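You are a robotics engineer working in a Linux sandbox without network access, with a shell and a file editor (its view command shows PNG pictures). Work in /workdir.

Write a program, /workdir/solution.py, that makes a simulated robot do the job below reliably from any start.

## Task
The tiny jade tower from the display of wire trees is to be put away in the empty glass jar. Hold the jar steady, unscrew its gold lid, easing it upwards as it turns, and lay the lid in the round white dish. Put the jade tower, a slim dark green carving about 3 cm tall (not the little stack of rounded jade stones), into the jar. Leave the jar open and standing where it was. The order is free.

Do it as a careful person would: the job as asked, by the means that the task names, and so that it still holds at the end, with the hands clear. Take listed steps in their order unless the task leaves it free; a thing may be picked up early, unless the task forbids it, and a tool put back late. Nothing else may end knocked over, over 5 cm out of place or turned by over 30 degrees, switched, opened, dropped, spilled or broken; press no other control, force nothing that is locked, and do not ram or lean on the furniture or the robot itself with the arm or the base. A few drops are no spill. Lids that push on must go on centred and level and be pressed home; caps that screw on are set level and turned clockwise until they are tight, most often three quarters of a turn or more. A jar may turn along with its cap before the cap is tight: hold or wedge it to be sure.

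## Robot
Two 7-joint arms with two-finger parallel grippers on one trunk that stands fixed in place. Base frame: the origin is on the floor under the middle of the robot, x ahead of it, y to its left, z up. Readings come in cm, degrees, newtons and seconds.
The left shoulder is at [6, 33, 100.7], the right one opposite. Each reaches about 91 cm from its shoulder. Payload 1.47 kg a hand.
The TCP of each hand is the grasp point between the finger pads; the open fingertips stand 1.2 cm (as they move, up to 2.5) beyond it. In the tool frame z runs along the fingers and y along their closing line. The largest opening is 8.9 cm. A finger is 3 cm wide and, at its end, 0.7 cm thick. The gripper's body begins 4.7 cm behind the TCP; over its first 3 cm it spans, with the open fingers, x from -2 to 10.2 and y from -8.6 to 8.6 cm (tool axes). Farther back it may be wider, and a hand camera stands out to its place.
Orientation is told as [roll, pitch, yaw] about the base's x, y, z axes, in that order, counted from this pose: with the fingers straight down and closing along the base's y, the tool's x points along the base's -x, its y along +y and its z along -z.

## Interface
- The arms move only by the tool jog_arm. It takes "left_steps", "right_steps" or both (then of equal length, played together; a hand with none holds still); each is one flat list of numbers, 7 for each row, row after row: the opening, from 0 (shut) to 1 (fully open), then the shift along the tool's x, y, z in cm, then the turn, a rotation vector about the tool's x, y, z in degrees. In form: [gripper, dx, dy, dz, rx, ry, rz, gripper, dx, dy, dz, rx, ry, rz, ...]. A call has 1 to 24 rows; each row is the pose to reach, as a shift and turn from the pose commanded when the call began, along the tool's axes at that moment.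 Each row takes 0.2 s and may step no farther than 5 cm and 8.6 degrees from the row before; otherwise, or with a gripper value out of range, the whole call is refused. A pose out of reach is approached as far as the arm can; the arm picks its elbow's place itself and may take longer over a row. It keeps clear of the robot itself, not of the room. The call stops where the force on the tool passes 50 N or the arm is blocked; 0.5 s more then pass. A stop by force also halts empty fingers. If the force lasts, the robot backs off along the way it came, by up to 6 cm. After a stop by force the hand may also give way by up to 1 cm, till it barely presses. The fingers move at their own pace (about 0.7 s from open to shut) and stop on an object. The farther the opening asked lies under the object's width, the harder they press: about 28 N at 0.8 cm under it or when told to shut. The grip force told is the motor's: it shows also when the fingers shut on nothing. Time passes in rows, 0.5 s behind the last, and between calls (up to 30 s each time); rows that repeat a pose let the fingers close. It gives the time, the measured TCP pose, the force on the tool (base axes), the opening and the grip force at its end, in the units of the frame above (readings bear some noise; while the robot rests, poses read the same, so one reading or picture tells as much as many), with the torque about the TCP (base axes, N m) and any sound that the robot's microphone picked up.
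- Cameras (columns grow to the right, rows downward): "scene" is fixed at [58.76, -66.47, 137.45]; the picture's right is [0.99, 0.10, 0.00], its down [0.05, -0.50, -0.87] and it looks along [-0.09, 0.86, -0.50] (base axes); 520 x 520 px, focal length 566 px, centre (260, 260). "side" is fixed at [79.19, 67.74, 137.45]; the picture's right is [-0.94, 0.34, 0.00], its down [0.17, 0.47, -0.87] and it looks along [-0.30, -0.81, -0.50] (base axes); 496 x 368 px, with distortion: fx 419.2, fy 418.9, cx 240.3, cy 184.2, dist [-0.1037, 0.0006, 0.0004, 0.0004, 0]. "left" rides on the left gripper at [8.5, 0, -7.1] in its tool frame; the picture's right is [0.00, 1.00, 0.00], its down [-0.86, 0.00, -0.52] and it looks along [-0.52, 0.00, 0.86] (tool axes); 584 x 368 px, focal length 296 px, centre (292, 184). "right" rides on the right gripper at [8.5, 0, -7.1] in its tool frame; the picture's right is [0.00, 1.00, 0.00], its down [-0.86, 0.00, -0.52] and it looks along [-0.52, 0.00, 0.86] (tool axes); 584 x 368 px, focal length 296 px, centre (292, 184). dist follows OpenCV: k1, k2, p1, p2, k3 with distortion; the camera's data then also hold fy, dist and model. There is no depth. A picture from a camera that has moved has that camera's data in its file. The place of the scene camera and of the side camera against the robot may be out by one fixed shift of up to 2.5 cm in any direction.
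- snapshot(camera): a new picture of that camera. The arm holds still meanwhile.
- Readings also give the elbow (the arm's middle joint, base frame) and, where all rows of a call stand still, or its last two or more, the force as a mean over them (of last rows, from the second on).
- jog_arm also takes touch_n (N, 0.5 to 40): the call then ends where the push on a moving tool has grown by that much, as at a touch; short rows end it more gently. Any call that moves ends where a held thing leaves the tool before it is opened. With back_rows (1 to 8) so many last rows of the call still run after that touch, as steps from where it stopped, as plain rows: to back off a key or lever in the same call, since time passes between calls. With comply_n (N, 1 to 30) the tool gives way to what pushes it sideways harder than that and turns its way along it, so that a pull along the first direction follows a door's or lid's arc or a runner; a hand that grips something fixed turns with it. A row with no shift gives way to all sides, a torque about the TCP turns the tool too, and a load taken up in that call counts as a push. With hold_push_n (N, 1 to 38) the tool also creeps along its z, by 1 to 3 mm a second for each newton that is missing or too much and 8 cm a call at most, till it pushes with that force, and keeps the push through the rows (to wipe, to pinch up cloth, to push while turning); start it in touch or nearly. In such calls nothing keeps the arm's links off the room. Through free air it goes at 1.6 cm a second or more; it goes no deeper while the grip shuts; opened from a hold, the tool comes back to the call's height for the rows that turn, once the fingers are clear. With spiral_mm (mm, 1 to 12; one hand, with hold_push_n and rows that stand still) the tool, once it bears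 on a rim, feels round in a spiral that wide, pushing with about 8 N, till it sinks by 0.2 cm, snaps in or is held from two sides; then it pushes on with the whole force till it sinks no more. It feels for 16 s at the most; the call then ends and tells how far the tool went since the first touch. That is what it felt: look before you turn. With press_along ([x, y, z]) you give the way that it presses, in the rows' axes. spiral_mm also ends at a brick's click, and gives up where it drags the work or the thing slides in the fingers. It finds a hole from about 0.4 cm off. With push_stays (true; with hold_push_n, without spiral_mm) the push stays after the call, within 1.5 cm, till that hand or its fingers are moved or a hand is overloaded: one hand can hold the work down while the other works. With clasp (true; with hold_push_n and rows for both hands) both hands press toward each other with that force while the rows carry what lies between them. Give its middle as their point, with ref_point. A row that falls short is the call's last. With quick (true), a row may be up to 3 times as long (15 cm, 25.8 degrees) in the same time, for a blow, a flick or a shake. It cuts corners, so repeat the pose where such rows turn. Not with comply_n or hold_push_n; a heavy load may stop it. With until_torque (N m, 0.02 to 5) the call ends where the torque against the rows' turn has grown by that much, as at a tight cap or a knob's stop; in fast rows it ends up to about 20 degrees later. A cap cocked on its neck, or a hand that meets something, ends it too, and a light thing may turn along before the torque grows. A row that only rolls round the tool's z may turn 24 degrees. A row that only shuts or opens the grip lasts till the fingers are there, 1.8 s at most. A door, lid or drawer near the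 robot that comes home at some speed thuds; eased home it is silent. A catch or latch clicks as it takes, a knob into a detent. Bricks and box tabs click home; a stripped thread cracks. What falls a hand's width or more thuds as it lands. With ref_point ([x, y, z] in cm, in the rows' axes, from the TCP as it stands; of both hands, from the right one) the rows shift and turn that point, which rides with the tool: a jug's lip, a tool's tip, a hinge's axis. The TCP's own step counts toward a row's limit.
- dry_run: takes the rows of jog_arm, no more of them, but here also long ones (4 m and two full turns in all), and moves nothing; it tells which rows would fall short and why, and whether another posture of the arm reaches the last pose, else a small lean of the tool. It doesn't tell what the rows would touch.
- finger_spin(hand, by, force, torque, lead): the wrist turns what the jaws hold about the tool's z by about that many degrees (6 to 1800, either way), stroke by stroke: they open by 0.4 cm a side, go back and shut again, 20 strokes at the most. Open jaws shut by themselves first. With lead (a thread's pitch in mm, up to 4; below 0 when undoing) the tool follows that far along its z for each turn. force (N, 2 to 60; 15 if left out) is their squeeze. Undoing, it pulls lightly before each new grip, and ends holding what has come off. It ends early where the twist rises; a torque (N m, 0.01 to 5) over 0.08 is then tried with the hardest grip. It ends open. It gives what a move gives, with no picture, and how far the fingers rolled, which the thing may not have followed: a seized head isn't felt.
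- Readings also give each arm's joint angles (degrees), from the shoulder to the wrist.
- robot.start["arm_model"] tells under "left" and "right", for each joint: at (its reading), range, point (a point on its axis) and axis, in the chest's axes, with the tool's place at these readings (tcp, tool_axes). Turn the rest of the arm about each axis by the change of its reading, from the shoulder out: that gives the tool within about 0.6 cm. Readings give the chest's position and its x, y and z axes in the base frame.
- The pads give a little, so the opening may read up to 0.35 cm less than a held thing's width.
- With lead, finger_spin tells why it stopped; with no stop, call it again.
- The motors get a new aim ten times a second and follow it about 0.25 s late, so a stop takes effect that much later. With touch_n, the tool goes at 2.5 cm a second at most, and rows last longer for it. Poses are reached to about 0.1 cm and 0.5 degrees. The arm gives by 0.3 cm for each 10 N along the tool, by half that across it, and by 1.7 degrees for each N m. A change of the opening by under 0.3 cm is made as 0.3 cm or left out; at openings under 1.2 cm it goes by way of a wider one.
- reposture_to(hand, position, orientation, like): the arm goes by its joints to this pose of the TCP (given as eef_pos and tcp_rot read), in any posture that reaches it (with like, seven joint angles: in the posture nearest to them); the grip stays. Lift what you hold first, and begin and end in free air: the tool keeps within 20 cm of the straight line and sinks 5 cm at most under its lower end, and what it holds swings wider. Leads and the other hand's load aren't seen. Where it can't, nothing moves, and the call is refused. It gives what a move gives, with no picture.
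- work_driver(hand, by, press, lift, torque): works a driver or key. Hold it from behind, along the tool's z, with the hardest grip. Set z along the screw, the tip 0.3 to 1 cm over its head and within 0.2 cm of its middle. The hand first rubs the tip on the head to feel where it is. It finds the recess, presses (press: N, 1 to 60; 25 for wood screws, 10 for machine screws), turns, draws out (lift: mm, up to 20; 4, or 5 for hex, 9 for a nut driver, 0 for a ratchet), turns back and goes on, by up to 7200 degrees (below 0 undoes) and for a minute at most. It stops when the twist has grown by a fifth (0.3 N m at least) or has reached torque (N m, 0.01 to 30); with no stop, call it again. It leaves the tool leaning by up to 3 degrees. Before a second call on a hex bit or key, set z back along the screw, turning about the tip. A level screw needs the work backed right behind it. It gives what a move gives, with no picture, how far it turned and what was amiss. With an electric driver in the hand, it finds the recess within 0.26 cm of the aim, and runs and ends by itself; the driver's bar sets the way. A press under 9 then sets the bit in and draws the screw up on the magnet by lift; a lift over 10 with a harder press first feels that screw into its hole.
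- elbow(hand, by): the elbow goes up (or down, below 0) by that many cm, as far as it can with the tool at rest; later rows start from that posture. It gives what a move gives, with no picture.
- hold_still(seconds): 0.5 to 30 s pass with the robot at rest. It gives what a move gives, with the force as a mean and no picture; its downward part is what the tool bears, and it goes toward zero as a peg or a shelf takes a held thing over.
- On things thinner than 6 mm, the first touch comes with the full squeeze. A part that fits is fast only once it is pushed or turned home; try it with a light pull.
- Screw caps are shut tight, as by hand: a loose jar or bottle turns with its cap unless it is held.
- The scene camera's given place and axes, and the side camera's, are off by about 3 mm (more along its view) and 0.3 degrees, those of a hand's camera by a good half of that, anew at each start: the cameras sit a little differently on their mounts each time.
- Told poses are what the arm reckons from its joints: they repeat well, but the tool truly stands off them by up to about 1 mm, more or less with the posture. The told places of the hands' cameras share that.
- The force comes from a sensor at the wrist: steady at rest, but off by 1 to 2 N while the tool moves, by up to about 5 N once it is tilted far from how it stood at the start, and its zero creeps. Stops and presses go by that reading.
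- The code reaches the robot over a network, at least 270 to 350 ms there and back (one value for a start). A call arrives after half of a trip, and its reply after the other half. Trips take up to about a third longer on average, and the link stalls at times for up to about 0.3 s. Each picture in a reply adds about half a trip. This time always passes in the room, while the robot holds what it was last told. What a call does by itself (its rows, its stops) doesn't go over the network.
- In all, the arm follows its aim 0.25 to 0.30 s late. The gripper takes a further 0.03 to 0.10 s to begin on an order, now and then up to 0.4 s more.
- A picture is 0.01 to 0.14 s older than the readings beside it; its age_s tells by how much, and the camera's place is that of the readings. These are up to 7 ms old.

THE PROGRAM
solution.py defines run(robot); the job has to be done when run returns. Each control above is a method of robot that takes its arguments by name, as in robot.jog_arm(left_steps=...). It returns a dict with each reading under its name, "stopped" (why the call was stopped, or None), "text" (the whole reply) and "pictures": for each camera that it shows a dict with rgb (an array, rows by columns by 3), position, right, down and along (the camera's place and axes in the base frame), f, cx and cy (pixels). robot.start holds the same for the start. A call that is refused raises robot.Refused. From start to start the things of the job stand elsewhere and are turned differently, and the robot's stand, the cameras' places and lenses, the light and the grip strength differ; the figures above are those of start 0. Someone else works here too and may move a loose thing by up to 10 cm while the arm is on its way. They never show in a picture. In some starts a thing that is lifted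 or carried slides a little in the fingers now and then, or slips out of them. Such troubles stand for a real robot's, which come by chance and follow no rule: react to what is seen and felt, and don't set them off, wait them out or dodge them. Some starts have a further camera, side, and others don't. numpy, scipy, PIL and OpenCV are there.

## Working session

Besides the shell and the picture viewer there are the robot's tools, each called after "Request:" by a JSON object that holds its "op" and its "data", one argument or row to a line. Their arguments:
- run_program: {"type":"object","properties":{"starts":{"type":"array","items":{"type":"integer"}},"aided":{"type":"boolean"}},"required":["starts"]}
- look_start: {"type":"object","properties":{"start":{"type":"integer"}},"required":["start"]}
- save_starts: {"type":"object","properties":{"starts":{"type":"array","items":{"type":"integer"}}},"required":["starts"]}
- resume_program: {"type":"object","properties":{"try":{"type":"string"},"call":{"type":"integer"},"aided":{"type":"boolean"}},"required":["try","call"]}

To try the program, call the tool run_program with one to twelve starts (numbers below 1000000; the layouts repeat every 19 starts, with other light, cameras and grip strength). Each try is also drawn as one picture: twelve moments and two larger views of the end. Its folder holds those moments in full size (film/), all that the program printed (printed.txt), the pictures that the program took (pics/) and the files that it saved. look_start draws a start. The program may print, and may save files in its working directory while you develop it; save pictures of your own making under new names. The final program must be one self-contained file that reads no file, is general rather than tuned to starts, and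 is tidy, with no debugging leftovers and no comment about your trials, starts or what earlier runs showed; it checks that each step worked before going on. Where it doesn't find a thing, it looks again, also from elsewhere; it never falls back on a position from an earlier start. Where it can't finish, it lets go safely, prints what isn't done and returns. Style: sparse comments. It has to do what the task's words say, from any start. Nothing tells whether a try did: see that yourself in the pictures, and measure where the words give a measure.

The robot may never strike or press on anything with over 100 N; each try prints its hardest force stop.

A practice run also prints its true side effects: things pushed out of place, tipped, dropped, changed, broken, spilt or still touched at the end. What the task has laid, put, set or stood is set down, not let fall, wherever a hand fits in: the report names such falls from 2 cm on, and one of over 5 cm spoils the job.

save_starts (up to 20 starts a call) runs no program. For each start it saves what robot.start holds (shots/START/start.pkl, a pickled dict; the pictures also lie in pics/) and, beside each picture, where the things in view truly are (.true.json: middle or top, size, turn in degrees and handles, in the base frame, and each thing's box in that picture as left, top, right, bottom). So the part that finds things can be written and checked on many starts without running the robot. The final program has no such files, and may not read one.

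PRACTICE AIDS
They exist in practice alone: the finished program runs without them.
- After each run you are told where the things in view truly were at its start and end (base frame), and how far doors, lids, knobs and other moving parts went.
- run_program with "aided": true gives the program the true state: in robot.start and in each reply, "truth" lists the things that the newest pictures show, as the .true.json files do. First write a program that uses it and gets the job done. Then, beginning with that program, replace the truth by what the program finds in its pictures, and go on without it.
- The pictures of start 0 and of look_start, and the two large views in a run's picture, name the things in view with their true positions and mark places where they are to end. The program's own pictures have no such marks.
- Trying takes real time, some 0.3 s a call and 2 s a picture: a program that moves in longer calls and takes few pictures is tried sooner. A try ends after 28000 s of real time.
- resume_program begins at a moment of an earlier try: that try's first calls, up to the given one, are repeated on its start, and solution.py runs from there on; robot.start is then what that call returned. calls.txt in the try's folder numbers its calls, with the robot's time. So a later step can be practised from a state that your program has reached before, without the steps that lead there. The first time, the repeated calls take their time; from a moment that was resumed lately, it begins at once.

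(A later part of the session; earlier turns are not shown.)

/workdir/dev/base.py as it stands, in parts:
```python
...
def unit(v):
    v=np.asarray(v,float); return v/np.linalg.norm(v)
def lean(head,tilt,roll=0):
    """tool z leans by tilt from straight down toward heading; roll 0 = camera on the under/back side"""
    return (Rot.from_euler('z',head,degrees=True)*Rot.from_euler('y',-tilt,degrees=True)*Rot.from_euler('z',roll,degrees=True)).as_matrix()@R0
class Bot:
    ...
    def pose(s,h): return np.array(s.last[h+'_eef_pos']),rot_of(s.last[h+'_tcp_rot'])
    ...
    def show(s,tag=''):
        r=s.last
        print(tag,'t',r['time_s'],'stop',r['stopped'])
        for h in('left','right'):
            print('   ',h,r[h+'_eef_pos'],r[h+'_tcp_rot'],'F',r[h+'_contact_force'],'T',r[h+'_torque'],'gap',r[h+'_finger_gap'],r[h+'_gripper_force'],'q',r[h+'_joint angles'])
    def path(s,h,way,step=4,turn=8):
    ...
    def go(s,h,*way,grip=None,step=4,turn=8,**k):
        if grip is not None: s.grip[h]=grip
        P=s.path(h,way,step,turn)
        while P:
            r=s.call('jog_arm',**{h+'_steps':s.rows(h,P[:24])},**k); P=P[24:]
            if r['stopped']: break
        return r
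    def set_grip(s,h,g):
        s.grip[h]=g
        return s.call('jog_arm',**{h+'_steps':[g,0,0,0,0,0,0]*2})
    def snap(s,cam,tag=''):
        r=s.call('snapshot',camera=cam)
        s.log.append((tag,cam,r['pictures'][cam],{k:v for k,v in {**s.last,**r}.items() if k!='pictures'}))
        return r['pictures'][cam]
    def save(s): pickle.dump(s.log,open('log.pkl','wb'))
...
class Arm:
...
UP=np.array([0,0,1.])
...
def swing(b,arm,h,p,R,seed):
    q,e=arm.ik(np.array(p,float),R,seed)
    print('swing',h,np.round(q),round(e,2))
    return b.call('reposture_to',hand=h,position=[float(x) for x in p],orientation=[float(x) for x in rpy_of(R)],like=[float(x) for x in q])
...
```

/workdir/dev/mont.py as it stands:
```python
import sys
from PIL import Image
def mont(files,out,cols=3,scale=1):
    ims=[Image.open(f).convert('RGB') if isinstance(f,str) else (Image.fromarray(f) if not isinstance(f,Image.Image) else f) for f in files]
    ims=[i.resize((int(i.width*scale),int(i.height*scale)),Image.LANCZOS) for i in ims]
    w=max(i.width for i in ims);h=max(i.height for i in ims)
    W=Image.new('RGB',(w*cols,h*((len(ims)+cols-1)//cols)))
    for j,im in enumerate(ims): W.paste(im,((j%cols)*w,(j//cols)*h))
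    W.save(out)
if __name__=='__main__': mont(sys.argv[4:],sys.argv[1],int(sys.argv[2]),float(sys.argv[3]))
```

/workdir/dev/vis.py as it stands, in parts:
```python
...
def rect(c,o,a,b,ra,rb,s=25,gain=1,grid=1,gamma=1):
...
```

```bash
cd /workdir; cat > dev/short.py <<'E'
import sys,re
L=open(sys.argv[1]).read().split('\n')
for i,l in enumerate(L):
    if ' stop ' in l and L[i+1].startswith('    left'):
        print(l, '|', re.sub(r' q .*','',L[i+1][9:]), '| R', re.search(r'F .*? T',L[i+2]).group(0))
E
python3 dev/short.py runs/005_start1/printed.txt;  python3 dev/mont.py /tmp/a.png 3 1 $(ls runs/005_start1/pics/*.png | tail -12)
```

```text
pre t 4.7 stop None | [39.99, 47.99, 112.0] [0.0, 0.1, 0.0] F [0.3, -0.2, 0.2] T [0.02, 0.05, -0.01] gap 8.88 0.1 | R F [-0.2, -0.8, 0.2] T
low t 7.6 stop None | [39.99, 47.99, 112.0] [0.0, 0.0, 0.0] F [0.0, 0.2, -0.2] T [-0.03, -0.01, -0.01] gap 8.88 0.1 | R F [-0.1, -0.9, 0.1] T
at t 12.2 stop None | [39.99, 47.99, 112.0] [0.0, 0.0, 0.0] F [0.0, 0.2, -0.1] T [-0.03, -0.01, -0.01] gap 8.88 0.1 | R F [-0.2, -0.8, -0.1] T
held t 14.5 stop None | [39.99, 47.99, 112.0] [0.0, 0.1, 0.0] F [0.3, 0.3, -0.3] T [-0.05, 0.05, -0.01] gap 8.88 0.0 | R F [0.0, -0.9, 0.6] T
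over t 20.6 stop None | [46.97, 26.9, 102.6] [-0.1, -0.3, -99.3] F [0.1, 0.2, -0.1] T [-0.04, 0.01, -0.01] gap 8.88 0.1 | R F [-0.5, -1.1, 0.5] T
over t 23.0 stop None | [46.96, 26.97, 93.58] [0.0, 0.1, -134.0] F [-0.3, 0.1, 0.2] T [-0.03, -0.04, -0.01] gap 7.07 0.0 | R F [-0.4, -1.5, 0.6] T
down t 26.4 stop None | [46.92, 26.91, 88.45] [0.0, 0.1, -134.3] F [0.1, 0.2, 0.0] T [-0.04, 0.01, -0.01] gap 7.07 0.0 | R F [-0.1, -1.2, 0.3] T
grip t 29.4 stop None | [46.9, 26.95, 88.48] [-0.1, 0.1, -134.3] F [-1.4, 1.1, 0.8] T [0.1, 0.06, 0.0] gap 5.25 27.8 | R F [1.0, -2.0, 0.5] T
turn t 30.9 stop None | [46.84, 26.98, 88.52] [0.0, 0.1, -99.6] F [-0.9, 1.3, 0.3] T [0.09, 0.07, -0.04] gap 5.25 27.2 | R F [0.8, -2.8, 0.4] T
turn t 32.5 stop None | [46.82, 26.94, 88.56] [-0.2, 0.2, -64.2] F [-3.1, 1.8, 1.2] T [0.04, 0.2, -0.06] gap 5.25 27.5 | R F [2.5, -1.6, 0.3] T
pull t 35.3 stop None | [46.83, 26.94, 88.7] [-0.1, 0.2, -64.2] F [-2.2, 1.8, -3.0] T [0.06, 0.05, -0.03] gap 5.25 27.8 | R F [1.5, -2.5, 1.9] T
back t 40.1 stop None | [46.9, 26.82, 88.5] [0.0, -0.1, -134.5] F [-0.2, 0.1, 0.2] T [-0.02, -0.01, -0.01] gap 6.44 0.1 | R F [-0.6, -1.1, 0.1] T
grip t 41.6 stop None | [46.88, 26.86, 88.52] [-0.2, 0.0, -134.4] F [-1.3, 1.8, 0.8] T [0.02, 0.02, 0.01] gap 5.22 27.6 | R F [1.6, -2.1, 0.1] T
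turn t 43.1 stop None | [46.84, 26.87, 88.56] [-0.1, 0.1, -99.3] F [-2.8, 1.5, 1.3] T [0.05, 0.16, -0.06] gap 5.22 27.9 | R F [1.8, -2.2, 0.3] T
turn t 44.7 stop None | [46.85, 26.86, 88.6] [-0.2, 0.2, -64.3] F [-3.0, 1.3, 0.9] T [0.07, 0.17, -0.06] gap 5.22 27.8 | R F [1.9, -2.4, 0.1] T
pull t 46.4 stop None | [46.81, 26.91, 88.74] [-0.1, 0.2, -64.3] F [-1.7, 1.7, -3.3] T [0.09, 0.12, -0.02] gap 5.22 27.9 | R F [1.7, -2.6, 1.9] T
back t 50.5 stop None | [46.88, 26.81, 88.67] [-0.1, 0.0, -134.7] F [0.0, -0.1, 0.2] T [0.02, 0.01, -0.01] gap 6.4 0.1 | R F [-0.8, -0.5, 0.0] T
grip t 52.0 stop None | [46.86, 26.83, 88.68] [-0.2, 0.1, -134.4] F [-1.1, 1.5, 0.9] T [0.02, 0.02, 0.01] gap 5.22 28.0 | R F [1.5, -1.9, -0.2] T
turn t 53.5 stop None | [46.84, 26.84, 88.72] [-0.2, 0.2, -99.2] F [-2.4, 1.4, 1.1] T [0.09, 0.17, -0.05] gap 5.22 27.6 | R F [1.6, -2.3, -0.1] T
turn t 55.0 stop None | [46.85, 26.84, 88.76] [-0.2, 0.3, -64.3] F [-2.6, 1.3, 1.3] T [0.08, 0.09, -0.06] gap 5.22 27.9 | R F [2.2, -2.0, 0.1] T
pull t 56.7 stop None | [46.83, 26.89, 88.9] [-0.1, 0.3, -64.3] F [-2.0, 1.7, -2.7] T [0.12, 0.07, -0.04] gap 5.22 28.0 | R F [1.3, -2.5, 1.8] T
back t 60.9 stop None | [46.92, 26.87, 88.78] [0.2, 0.0, -134.6] F [-0.3, 0.0, 0.3] T [0.01, -0.05, 0.0] gap 6.4 0.1 | R F [-0.4, -0.7, -0.3] T
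grip t 62.5 stop None | [46.89, 26.89, 88.78] [0.1, 0.0, -134.4] F [-1.5, 1.3, 0.8] T [0.07, 0.06, 0.0] gap 5.25 27.9 | R F [1.2, -2.1, -0.1] T
turn t 64.1 stop None | [46.84, 26.91, 88.83] [-0.1, 0.1, -99.6] F [-1.5, 0.9, 0.6] T [0.06, 0.0, -0.04] gap 5.25 28.1 | R F [1.6, -2.4, 0.1] T
turn t 65.6 stop None | [46.84, 26.89, 88.87] [0.1, 0.1, -64.4] F [-1.9, 1.2, 0.4] T [0.0, 0.02, -0.01] gap 5.25 28.2 | R F [1.8, -2.1, 0.2] T
pull t 67.3 stop None | [46.87, 26.88, 89.19] [0.1, 0.1, -64.5] F [-2.1, 1.1, -0.4] T [0.04, 0.08, -0.01] gap 5.25 27.9 | R F [1.7, -1.8, 0.3] T
lift t 69.9 stop None | [46.87, 26.8, 93.22] [0.2, 0.0, -64.5] F [-0.2, -0.3, 0.2] T [0.04, -0.02, -0.01] gap 5.25 27.7 | R F [-0.7, -0.8, 0.0] T
```

View /tmp/a.png

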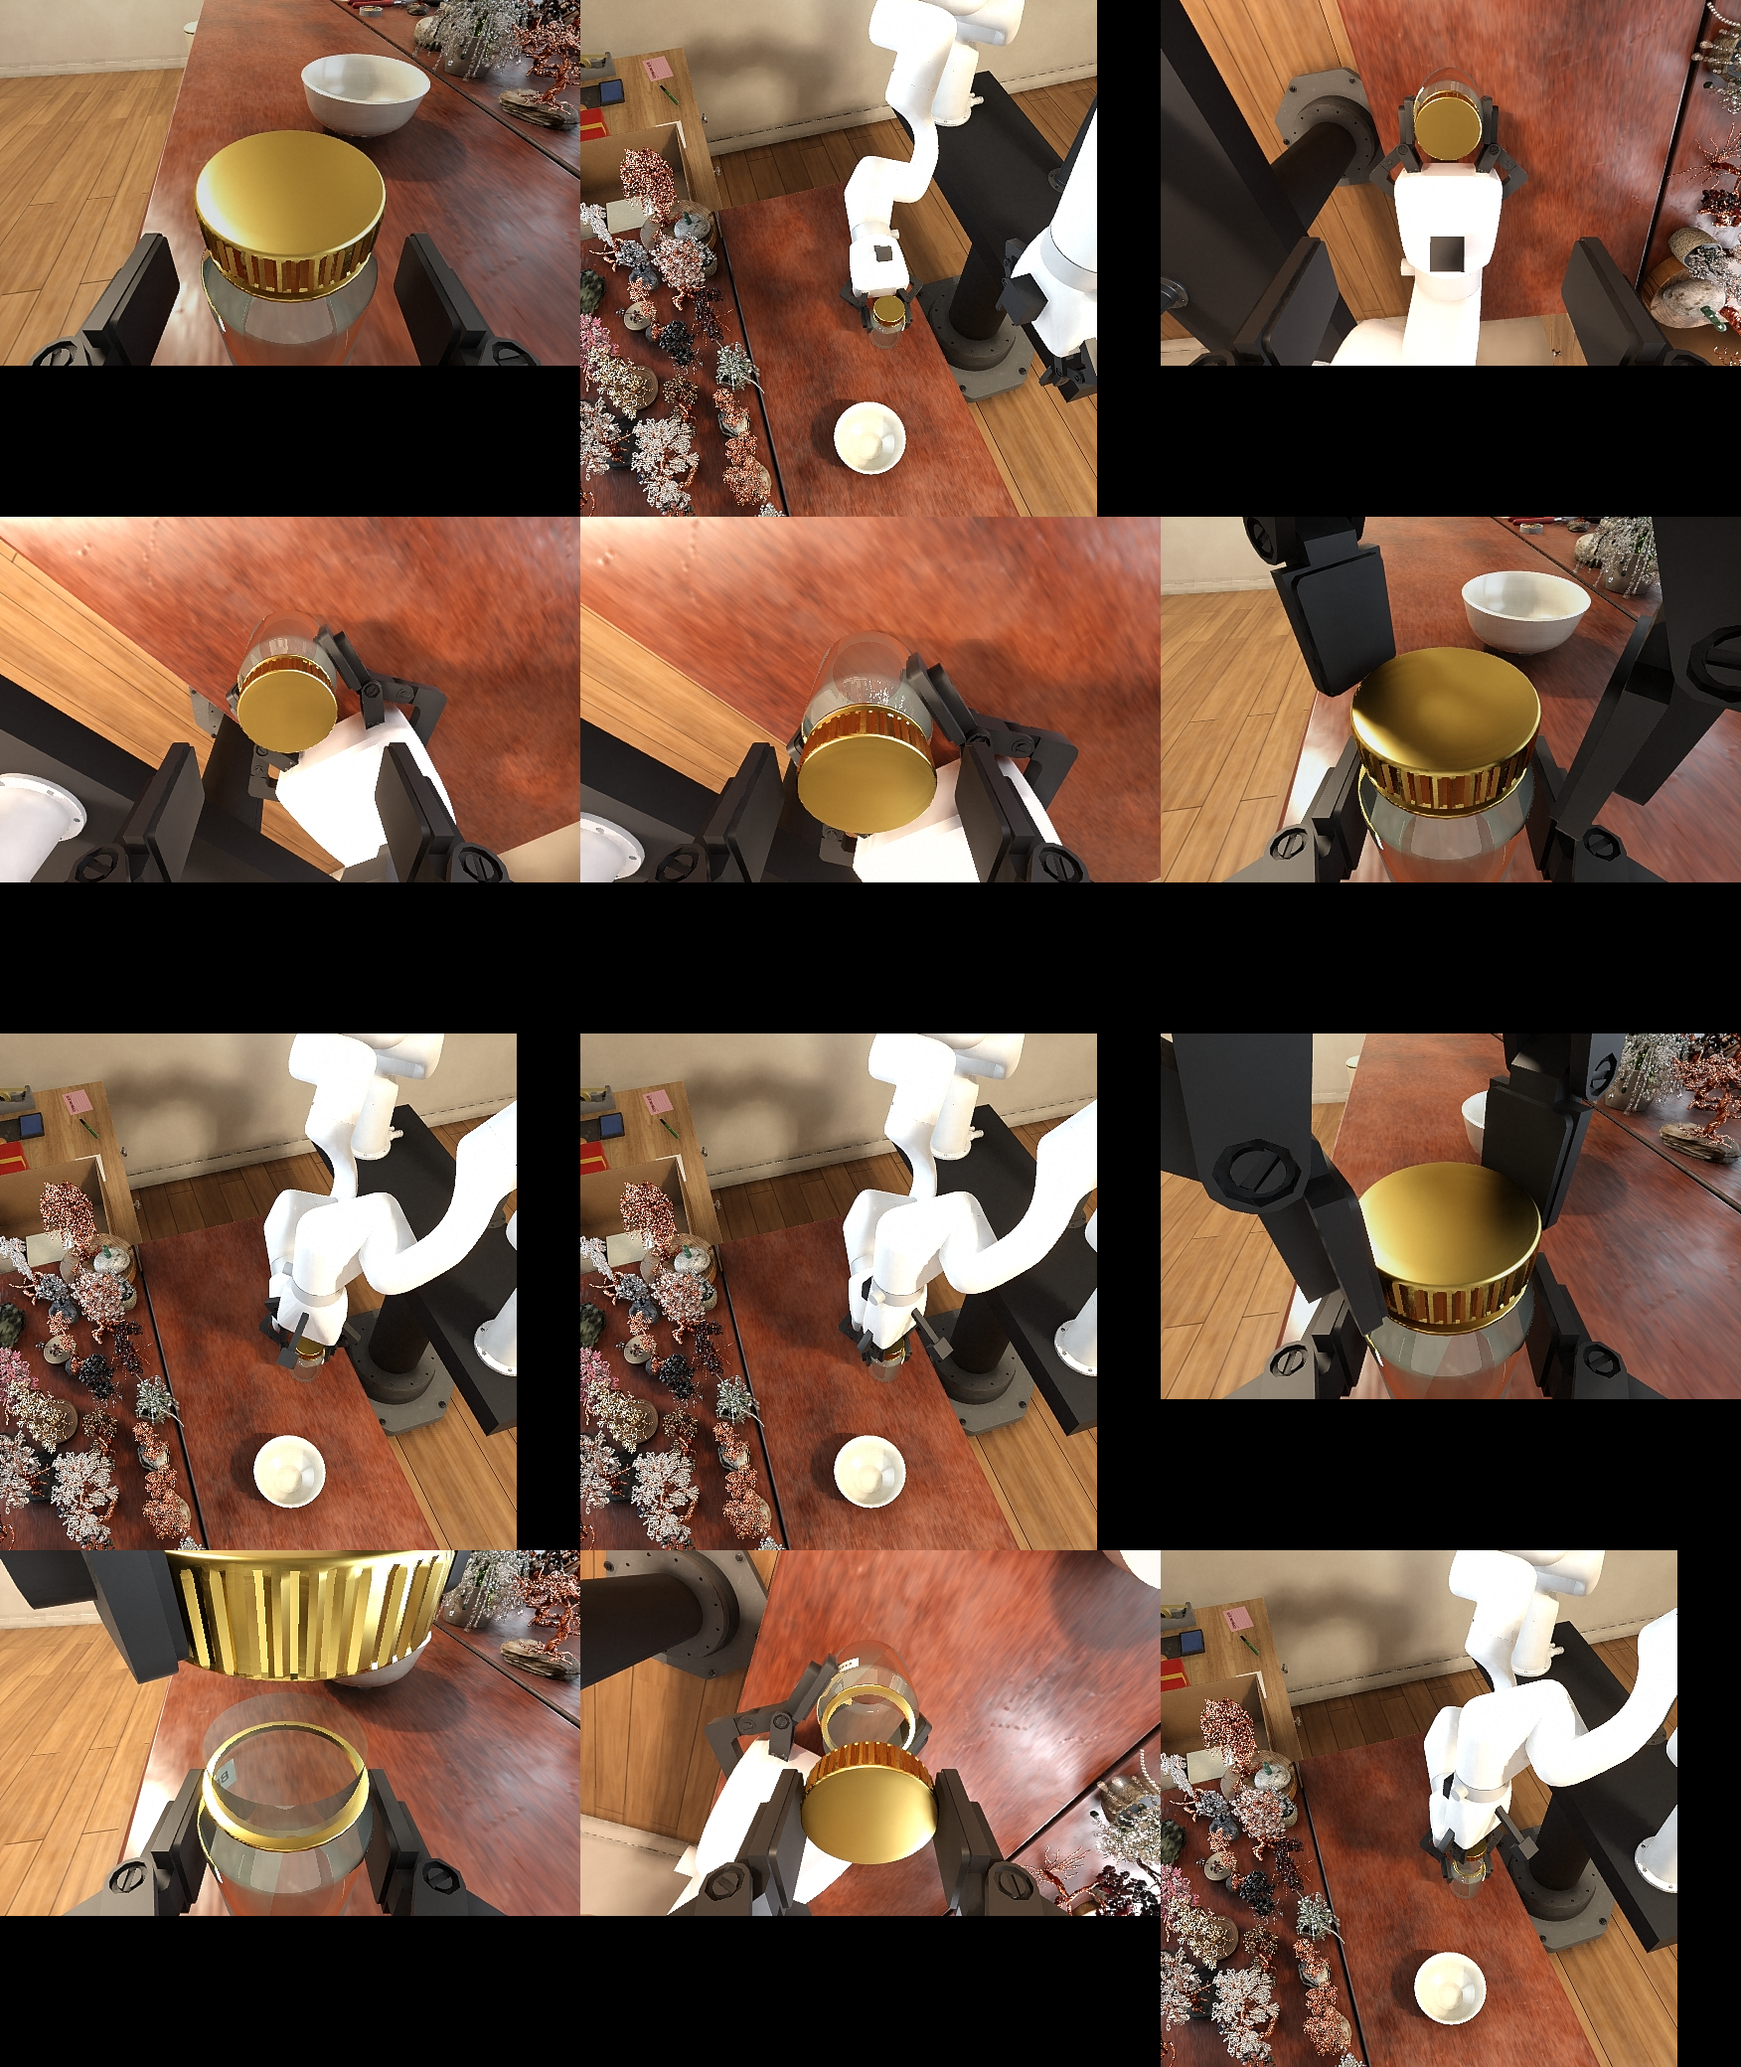

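```bash
cd /workdir; python3 - <<'E'
import sys; sys.path.insert(0,'dev')
from vis import *
L=pickle.load(open('runs/005_start1/log.pkl','rb'))
print([(i,l[1]) for i,l in enumerate(L)])
o=[];X,Y,Z=np.eye(3)
for z in (87.3,86.1,85.7):
    o.append(rect(L[-3][2],np.array([46.83,26.9,z]),X,-Y,(-4,4),(-4,4),s=70,grid=.5))
for z in (87.3,86.1,85.7):
    o.append(rect(L[-2][2],np.array([46.83,26.9,z]),X,-Y,(-4,4),(-4,4),s=70,grid=.5))
c=L[2][2]; d=unit((np.array([46.9,26.9,0])-c['position'])*[1,1,0]); 
o.append(rect(c,np.array([46.9,26.9,78]),np.cross(d,Z),-Z,(-5,5),(-11,1),s=45))
c=L[2][2]; d=unit((np.array([56.5,45,0])-c['position'])*[1,1,0]); 
o.append(rect(c,np.array([56.5,45,78]),np.cross(d,Z),-Z,(-7,7),(-8,3),s=40))
o.append(rect(L[-1][2],np.array([56.5,45,78.6]),X,-Y,(-7,7),(-7,7),s=40))
mont(o,'/tmp/c.png',3)
E
```

```text
[(0, 'right'), (1, 'scene'), (2, 'right'), (3, 'right'), (4, 'scene'), (5, 'left'), (6, 'left'), (7, 'left'), (8, 'right'), (9, 'scene'), (10, 'scene'), (11, 'right'), (12, 'right'), (13, 'left'), (14, 'scene')]
```

View /tmp/c.png

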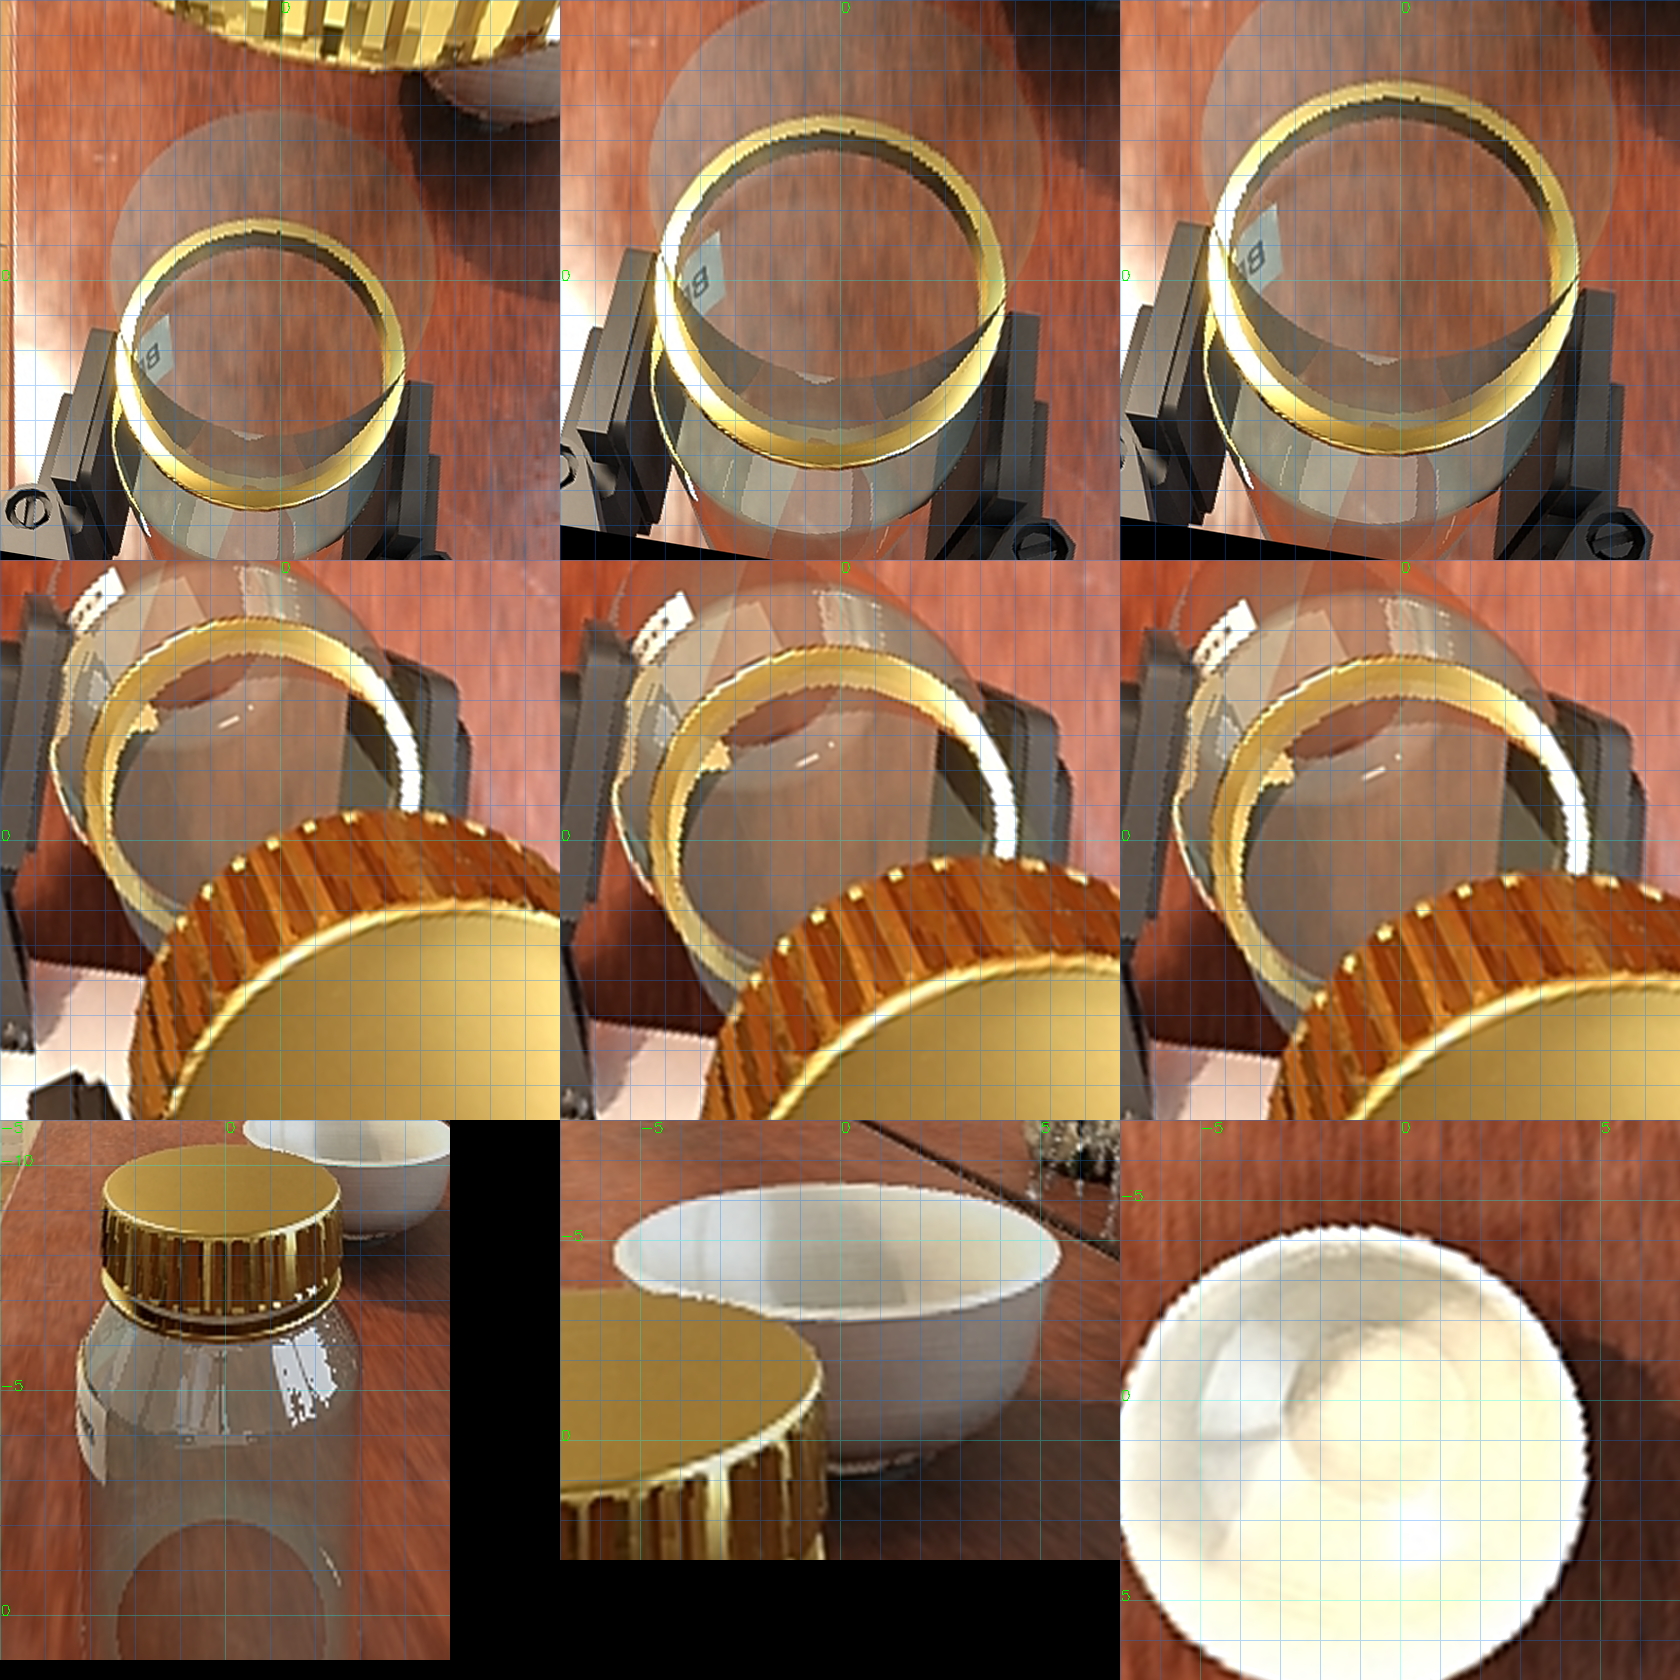

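```bash
cd /workdir; tail -6 runs/005_start1/calls.txt; cat > dev/e4.py <<'E'
def run(robot):
    print(list(robot.start))
    b=Bot(robot); b.grip={'left':.4,'right':.5}
    p,S=b.pose('left'); d=np.array([56.5,45,0.]); j=np.array([46.78,26.88,0])
    b.go('left',(d+90*UP,S)); b.show('over dish'); b.snap('left')
    b.go('left',(d+84*UP,S)); b.snap('left')
    b.go('left',(d+79*UP,S),step=.3,touch_n=3); b.show('touch'); b.snap('left')
    b.set_grip('left',.66); b.show('open'); b.snap('left'); print(b.log[-1][3]['truth'][:4])
    b.go('left',(d+95*UP,S)); b.snap('left')
    S=lean(260,0)
    b.go('left',(j+100*UP,S)); b.snap('left')
    for g in (0.0,1.0,1.3,1.6,1.9):
        b.go('left',(j+91*UP,S),grip=g/8.89); b.set_grip('left',g/8.89)
        b.go('left',(j+90.5*UP,S)); b.show('above')
        b.go('left',(j+83*UP,S),step=.35,touch_n=4); b.show('in %.1f'%g); b.snap('right')
        p,_=b.pose('left'); b.go('left',(np.r_[p[:2],91],S),step=1.5)
    b.save()
E
cat dev/base.py dev/e4.py > solution.py
```

```text
45 65.6 s jog_arm
46 67.3 s jog_arm
47 69.9 s jog_arm
48 70.2 s snapshot
49 70.8 s snapshot
50 71.2 s snapshot
```

Request:
{"op": "resume_program", "data": {
  "try": "005_start1",
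  "call": 47,
  "aided": true
}}

```text
start 1: the program ran to its end; ended at 125 s after 42 calls; force stops 0; side effects: jar empty is still touched; picture: runs/006_start1/film.png
truly, at the start (base frame, cm): empty bead jar middle [46.9, 26.9, 82.6], turned -99.0 degrees; bead dish middle [56.5, 45.0, 80.6], turned -114.0 degrees; jade carving middle [77.0, -5.8, 85.4], turned -90.0 degrees; lid of the empty bead jar middle [46.9, 26.9, 86.9], turned -99.0 degrees; trailing bead plant middle [75.3, 55.3, 83.7], turned -90.0 degrees
truly, at the end (base frame, cm): empty bead jar middle [46.8, 26.9, 82.7], turned -98.0 degrees; bead dish middle [56.4, 45.0, 80.6], turned -114.0 degrees; jade carving middle [77.0, -5.8, 85.4], turned -90.0 degrees; lid of the empty bead jar middle [56.4, 44.9, 79.4], turned -178.0 degrees; small bead plant middle [74.2, 26.4, 81.5], turned -90.0 degrees; little copper tree middle [76.1, 34.6, 82.0], turned -90.0 degrees; garnet chip tree middle [76.2, 15.9, 82.1], turned -90.0 degrees; flat copper tree middle [75.8, 43.9, 82.1], turned -90.0 degrees; black chip tree middle [82.6, 21.3, 83.8], turned -90.0 degrees; bronze bead tree middle [84.8, 31.3, 82.0], turned -90.0 degrees; bead lavender pot middle [75.7, 2.3, 83.3], turned -90.0 degrees; amber chip tree middle [79.4, 8.1, 86.2], turned -90.0 degrees; trailing bead plant middle [75.3, 55.3, 83.7], turned -90.0 degrees; crooked copper tree middle [86.2, 13.8, 84.5], turned -90.0 degrees; lime bead wisteria middle [86.2, 40.6, 85.0], turned -90.0 degrees; white pitted pebble middle [76.8, -5.9, 82.2], turned -90.0 degrees
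4, 101.1, 137.6, 53.2, -155.0]
above t 106.2 stop None
    left [46.81, 26.88, 90.44] [0.2, -0.1, -100.0] F [-0.2, -0.1, 0.3] T [0.01, -0.03, -0.01] gap 1.29 0.0 q [-5.1, -6.6, 13.4, 135.0, 2.1, 51.2, 86.9]
    right [46.7, 26.21, 83.18] [-0.3, 79.8, -99.6] F [-0.2, -0.7, 0.1] T [-0.04, -0.06, -0.03] gap 6.14 27.5 q [50.3, 44.3, -3.4, 101.0, 137.5, 53.2, -155.0]
in 1.3 t 108.0 stop stopped in row 5 (left hand): the force on the tool changed by as much as was asked; the commanded pose now lies on the row's line, as far along as the tool got
    left [46.81, 26.91, 89.76] [0.3, -0.1, -100.0] F [-0.1, -0.4, 0.8] T [0.04, -0.02, -0.01] gap 1.29 0.1 q [-5.1, -6.0, 13.4, 135.6, 2.0, 49.9, 87.0]
    right [46.69, 26.21, 83.18] [-0.4, 79.8, -99.7] F [-0.3, -0.4, -0.1] T [-0.03, -0.05, 0.0] gap 6.14 28.2 q [50.3, 44.2, -3.4, 101.0, 137.5, 53.2, -155.0]
above t 113.7 stop None
    left [46.83, 26.92, 90.51] [0.2, -0.1, -100.0] F [-0.2, 0.0, 0.5] T [-0.01, -0.03, -0.01] gap 1.59 0.0 q [-5.1, -6.6, 13.3, 134.9, 2.1, 51.3, 86.8]
    right [46.7, 26.21, 83.18] [-0.4, 79.8, -99.7] F [-0.2, -0.5, -0.2] T [-0.01, -0.06, 0.01] gap 6.14 28.2 q [50.3, 44.3, -3.4, 101.0, 137.5, 53.2, -155.0]
in 1.6 t 115.5 stop stopped in row 5 (left hand): the force on the tool changed by as much as was asked; the commanded pose now lies on the row's line, as far along as the tool got
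    left [46.87, 26.83, 89.8] [0.3, -0.1, -100.0] F [-0.4, 0.0, 1.5] T [0.02, 0.0, -0.01] gap 1.59 0.0 q [-5.1, -5.8, 13.4, 135.4, 1.9, 50.0, 87.1]
    right [46.69, 26.21, 83.18] [-0.5, 79.8, -99.8] F [-0.2, -0.3, -0.1] T [-0.02, -0.05, -0.02] gap 6.14 27.6 q [50.3, 44.2, -3.4, 101.0, 137.5, 53.2, -155.0]
above t 121.4 stop None
    left [46.72, 26.86, 90.52] [-0.1, 0.0, -100.0] F [0.2, -0.1, 0.5] T [0.02, 0.03, -0.01] gap 1.89 0.2 q [-5.0, -6.6, 13.3, 134.7, 1.9, 51.8, 87.0]
    right [46.7, 26.21, 83.18] [-0.4, 79.8, -99.7] F [-0.6, -0.7, 0.1] T [-0.05, -0.05, -0.03] gap 6.14 27.9 q [50.3, 44.3, -3.4, 101.0, 137.5, 53.2, -155.0]
in 1.9 t 123.1 stop stopped in row 4 (left hand): the force on the tool changed by as much as was asked; the commanded pose now lies on the row's line, as far along as the tool got
    left [46.76, 26.89, 89.8] [-0.1, 0.0, -100.0] F [-0.7, -0.7, 1.2] T [0.12, -0.04, -0.02] gap 1.89 0.1 q [-5.0, -5.7, 13.4, 135.2, 1.7, 50.5, 87.2]
    right [46.7, 26.21, 83.18] [-0.4, 79.8, -99.7] F [-0.1, -0.8, 0.0] T [-0.02, -0.05, 0.02] gap 6.14 28.0 q [50.3, 44.2, -3.4, 101.0, 137.5, 53.2, -155.0]
```

```bash
cd /workdir; head -1 runs/006_start1/printed.txt | cut -c1-1500 | tail -c 200; python3 dev/short.py runs/006_start1/printed.txt | sed 's/stopped in row.*tool got/TOUCH/';  python3 dev/mont.py /tmp/a.png 3 1 $(ls runs/006_start1/pics/*.png | tail -11)
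```

```text
e', 'right_finger_gap', 'right_gripper_force', 'right_joint angles', 'right_elbow', "left joints allow a turn about the tool's z of", 'chest position', 'chest axes', 'truth', 'pictures', 'arm_model']
over dish t 71.9 stop None | [56.46, 45.03, 89.98] [0.3, 0.0, -64.5] F [-0.3, -0.6, 0.6] T [0.08, -0.06, 0.0] gap 5.25 29.0 | R F [-0.8, -1.2, 0.2] T
touch t 76.9 stop TOUCH | [56.49, 45.01, 81.85] [0.2, 0.0, -64.5] F [-0.3, -0.4, 1.2] T [0.05, 0.0, -0.01] gap 5.25 27.7 | R F [-0.2, -0.5, 0.0] T
open t 79.0 stop None | [56.5, 45.01, 81.97] [0.2, 0.0, -64.5] F [-0.3, 0.1, 2.5] T [0.0, -0.04, -0.02] gap 5.81 0.1 | R F [-0.4, -0.7, 0.3] T
above t 88.4 stop None | [46.8, 26.87, 90.45] [-0.3, 0.4, -99.5] F [-0.1, -0.2, 0.1] T [0.02, -0.01, -0.01] gap 0.0 22.5 | R F [0.0, -0.4, 0.1] T
in 0.0 t 92.6 stop TOUCH | [46.85, 26.9, 85.55] [0.2, -0.2, -100.0] F [-0.4, -0.1, 0.6] T [0.01, -0.07, 0.0] gap 0.0 22.6 | R F [-0.4, -0.8, 0.0] T
above t 98.3 stop None | [46.75, 26.83, 90.48] [0.3, -0.1, -100.0] F [-0.1, -0.1, 0.4] T [0.02, -0.01, -0.01] gap 1.0 0.0 | R F [-0.3, -0.5, -0.1] T
in 1.0 t 100.5 stop TOUCH | [46.75, 26.9, 88.84] [0.3, -0.1, -100.0] F [0.2, -0.4, 0.3] T [0.06, -0.04, -0.01] gap 0.96 0.0 | R F [-0.4, -0.7, 0.0] T
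above t 106.2 stop None | [46.81, 26.88, 90.44] [0.2, -0.1, -100.0] F [-0.2, -0.1, 0.3] T [0.01, -0.03, -0.01] gap 1.29 0.0 | R F [-0.2, -0.7, 0.1] T
in 1.3 t 108.0 stop TOUCH | [46.81, 26.91, 89.76] [0.3, -0.1, -100.0] F [-0.1, -0.4, 0.8] T [0.04, -0.02, -0.01] gap 1.29 0.1 | R F [-0.3, -0.4, -0.1] T
above t 113.7 stop None | [46.83, 26.92, 90.51] [0.2, -0.1, -100.0] F [-0.2, 0.0, 0.5] T [-0.01, -0.03, -0.01] gap 1.59 0.0 | R F [-0.2, -0.5, -0.2] T
in 1.6 t 115.5 stop TOUCH | [46.87, 26.83, 89.8] [0.3, -0.1, -100.0] F [-0.4, 0.0, 1.5] T [0.02, 0.0, -0.01] gap 1.59 0.0 | R F [-0.2, -0.3, -0.1] T
above t 121.4 stop None | [46.72, 26.86, 90.52] [-0.1, 0.0, -100.0] F [0.2, -0.1, 0.5] T [0.02, 0.03, -0.01] gap 1.89 0.2 | R F [-0.6, -0.7, 0.1] T
in 1.9 t 123.1 stop TOUCH | [46.76, 26.89, 89.8] [-0.1, 0.0, -100.0] F [-0.7, -0.7, 1.2] T [0.12, -0.04, -0.02] gap 1.89 0.1 | R F [-0.1, -0.8, 0.0] T
```

View /tmp/a.png

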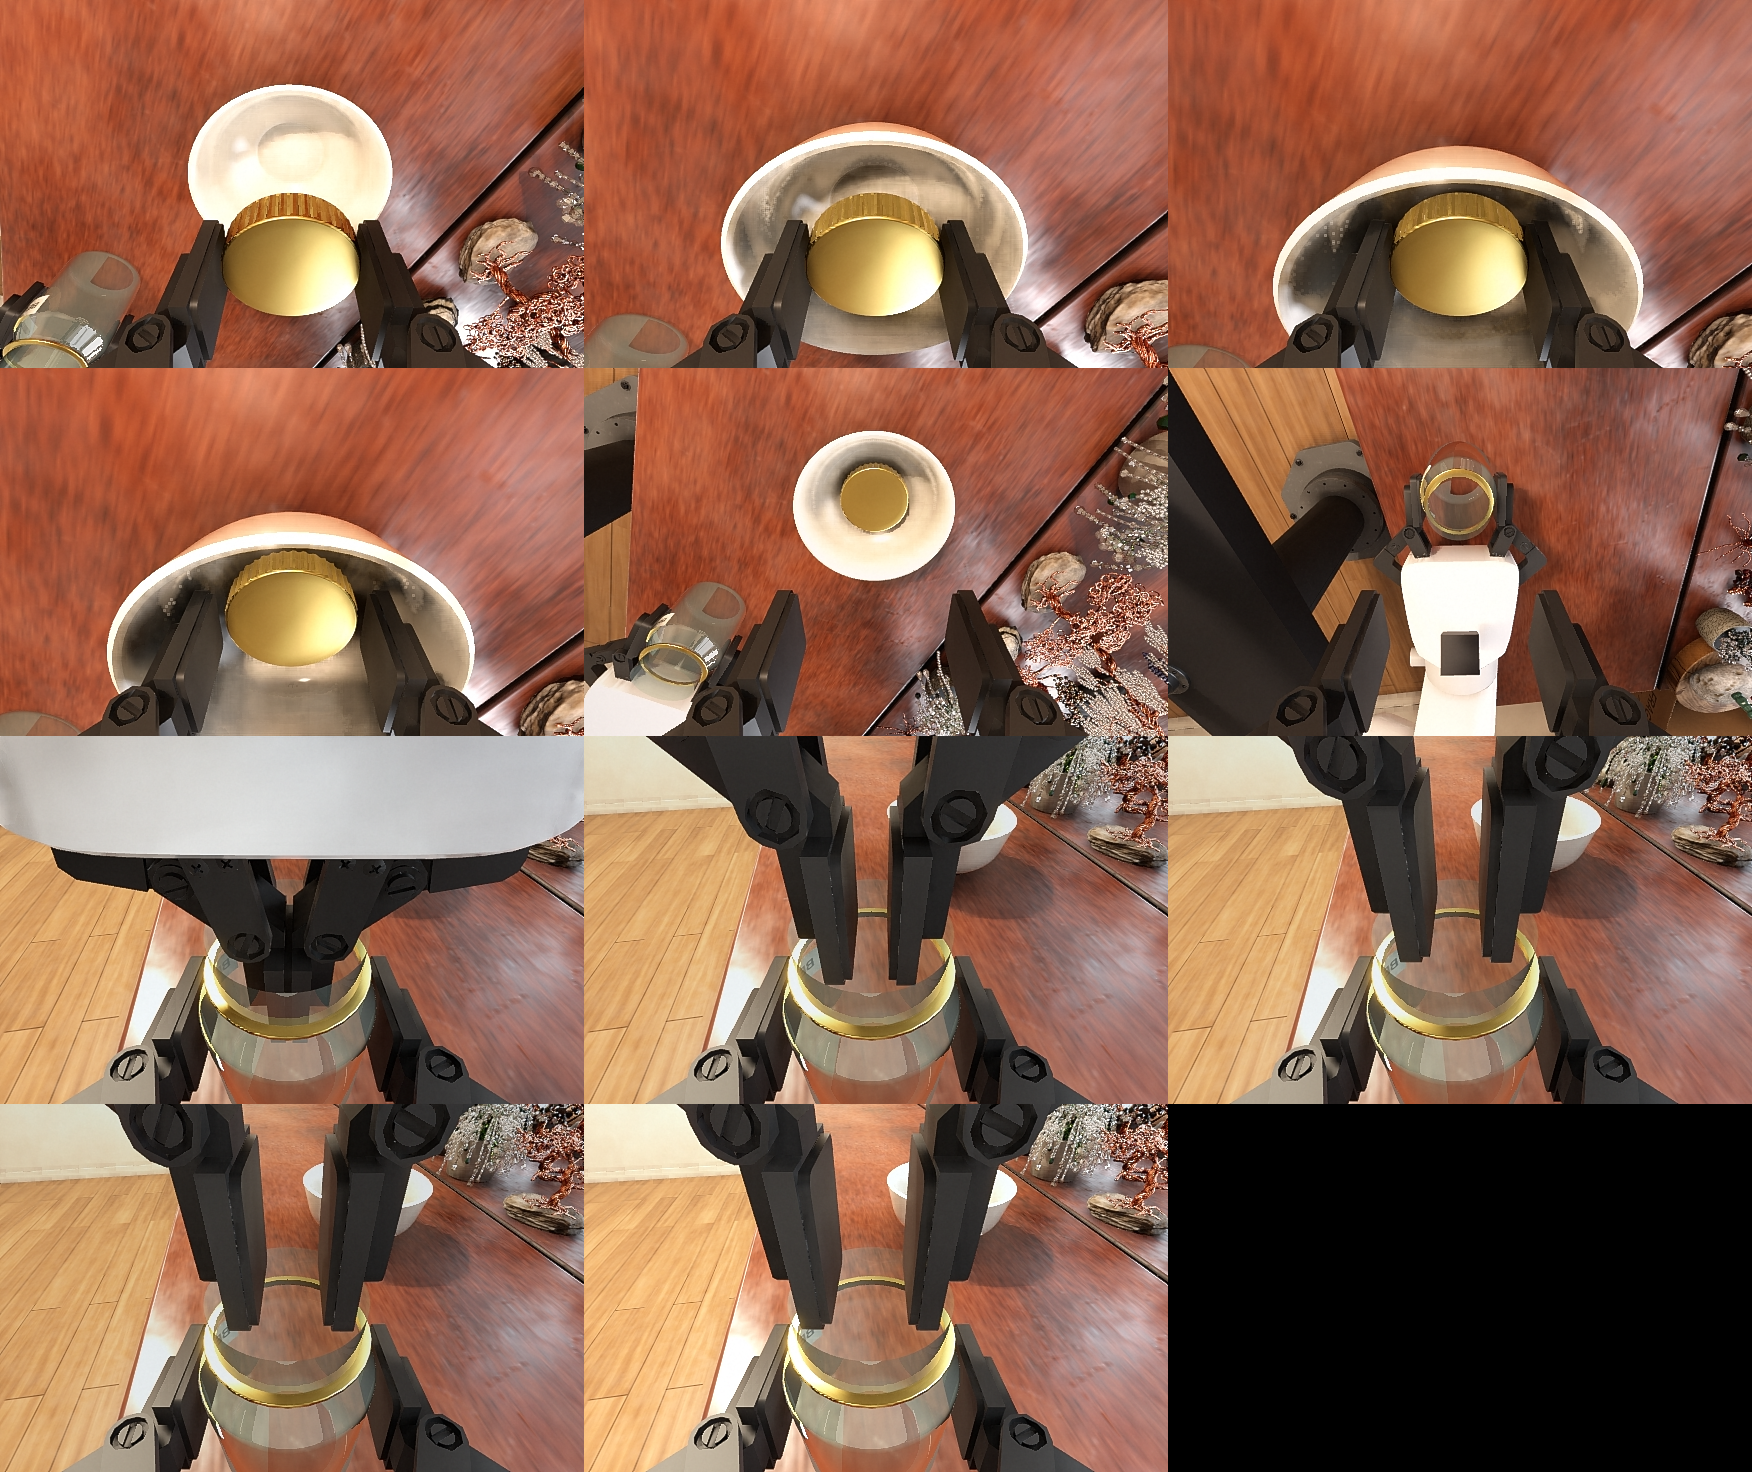

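```bash
cd /workdir; tail -3 runs/006_start1/calls.txt; cat > dev/e5.py <<'E'
def run(robot):
    b=Bot(robot); b.grip={'left':.6,'right':.5}; A=Arm(robot.start,'right')
    j=np.array([46.78,26.88,0]); t=np.array([77,-5.8,87.0])
    p,S=b.pose('left'); b.go('left',(p+12*UP,S),([44,48,108],S))
    b.set_grip('right',1); p,R=b.pose('right'); f=unit(R[:,2]*[1,1,0])
    b.go('right',(p-8*f,R),(p-10*f+16*UP,R))
    R=lean(5,40); corner=R@np.array([1.0,0,1.95])
    g=t-.5*UP-corner
    swing(b,A,'right',[58,-10,106],lean(5,25),[30,10,0,100,-20,40,-140]); b.show('pre'); b.snap('right')
    b.go('right',(g-10*R[:,2],R),grip=.4); b.show('pre2'); b.snap('right')
    b.go('right',(g-4*R[:,2],R)); b.snap('right')
    b.go('right',(g,R),step=.7,touch_n=3); b.show('at'); b.snap('right'); b.snap('scene'); b.snap('side')
    b.set_grip('right',0); b.show('shut'); b.snap('right'); print(b.log[-1][3]['truth'][:5])
    b.go('right',(g+2*UP,R),(g+5*UP-[8,0,0],R),step=1); b.show('up'); b.snap('right'); print(b.log[-1][3]['truth'][:5])
    S=lean(40,40); off=S@np.array([1.0,0,1.95])
    b.go('right',(j+94*UP-off,S),step=2.5); b.show('over'); b.snap('right'); b.snap('scene'); print(b.log[-1][3]['truth'][:5])
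    b.go('right',(j+90.5*UP-off,S)); b.snap('right')
    b.go('right',(j+84*UP-off,S),step=.3,touch_n=2); b.show('in'); b.snap('right'); b.snap('scene'); print(b.log[-1][3]['truth'][:5])
    p,_=b.pose('right'); b.go('right',(p+.3*UP,S)); 
    r=b.set_grip('right',(b.last['right_finger_gap']+.5)/8.89); print(r['text']); b.snap('right')
    b.go('right',(p+8*UP,S)); b.snap('right')
    b.go('right',(j+97*UP,lean(40,15))); b.snap('right'); b.snap('scene');print(b.log[-1][3]['truth'][:5])
    b.save()
E
cat dev/base.py dev/e5.py > solution.py
```

```text
87 123.1 s jog_arm
88 123.5 s snapshot
89 124.7 s jog_arm
```

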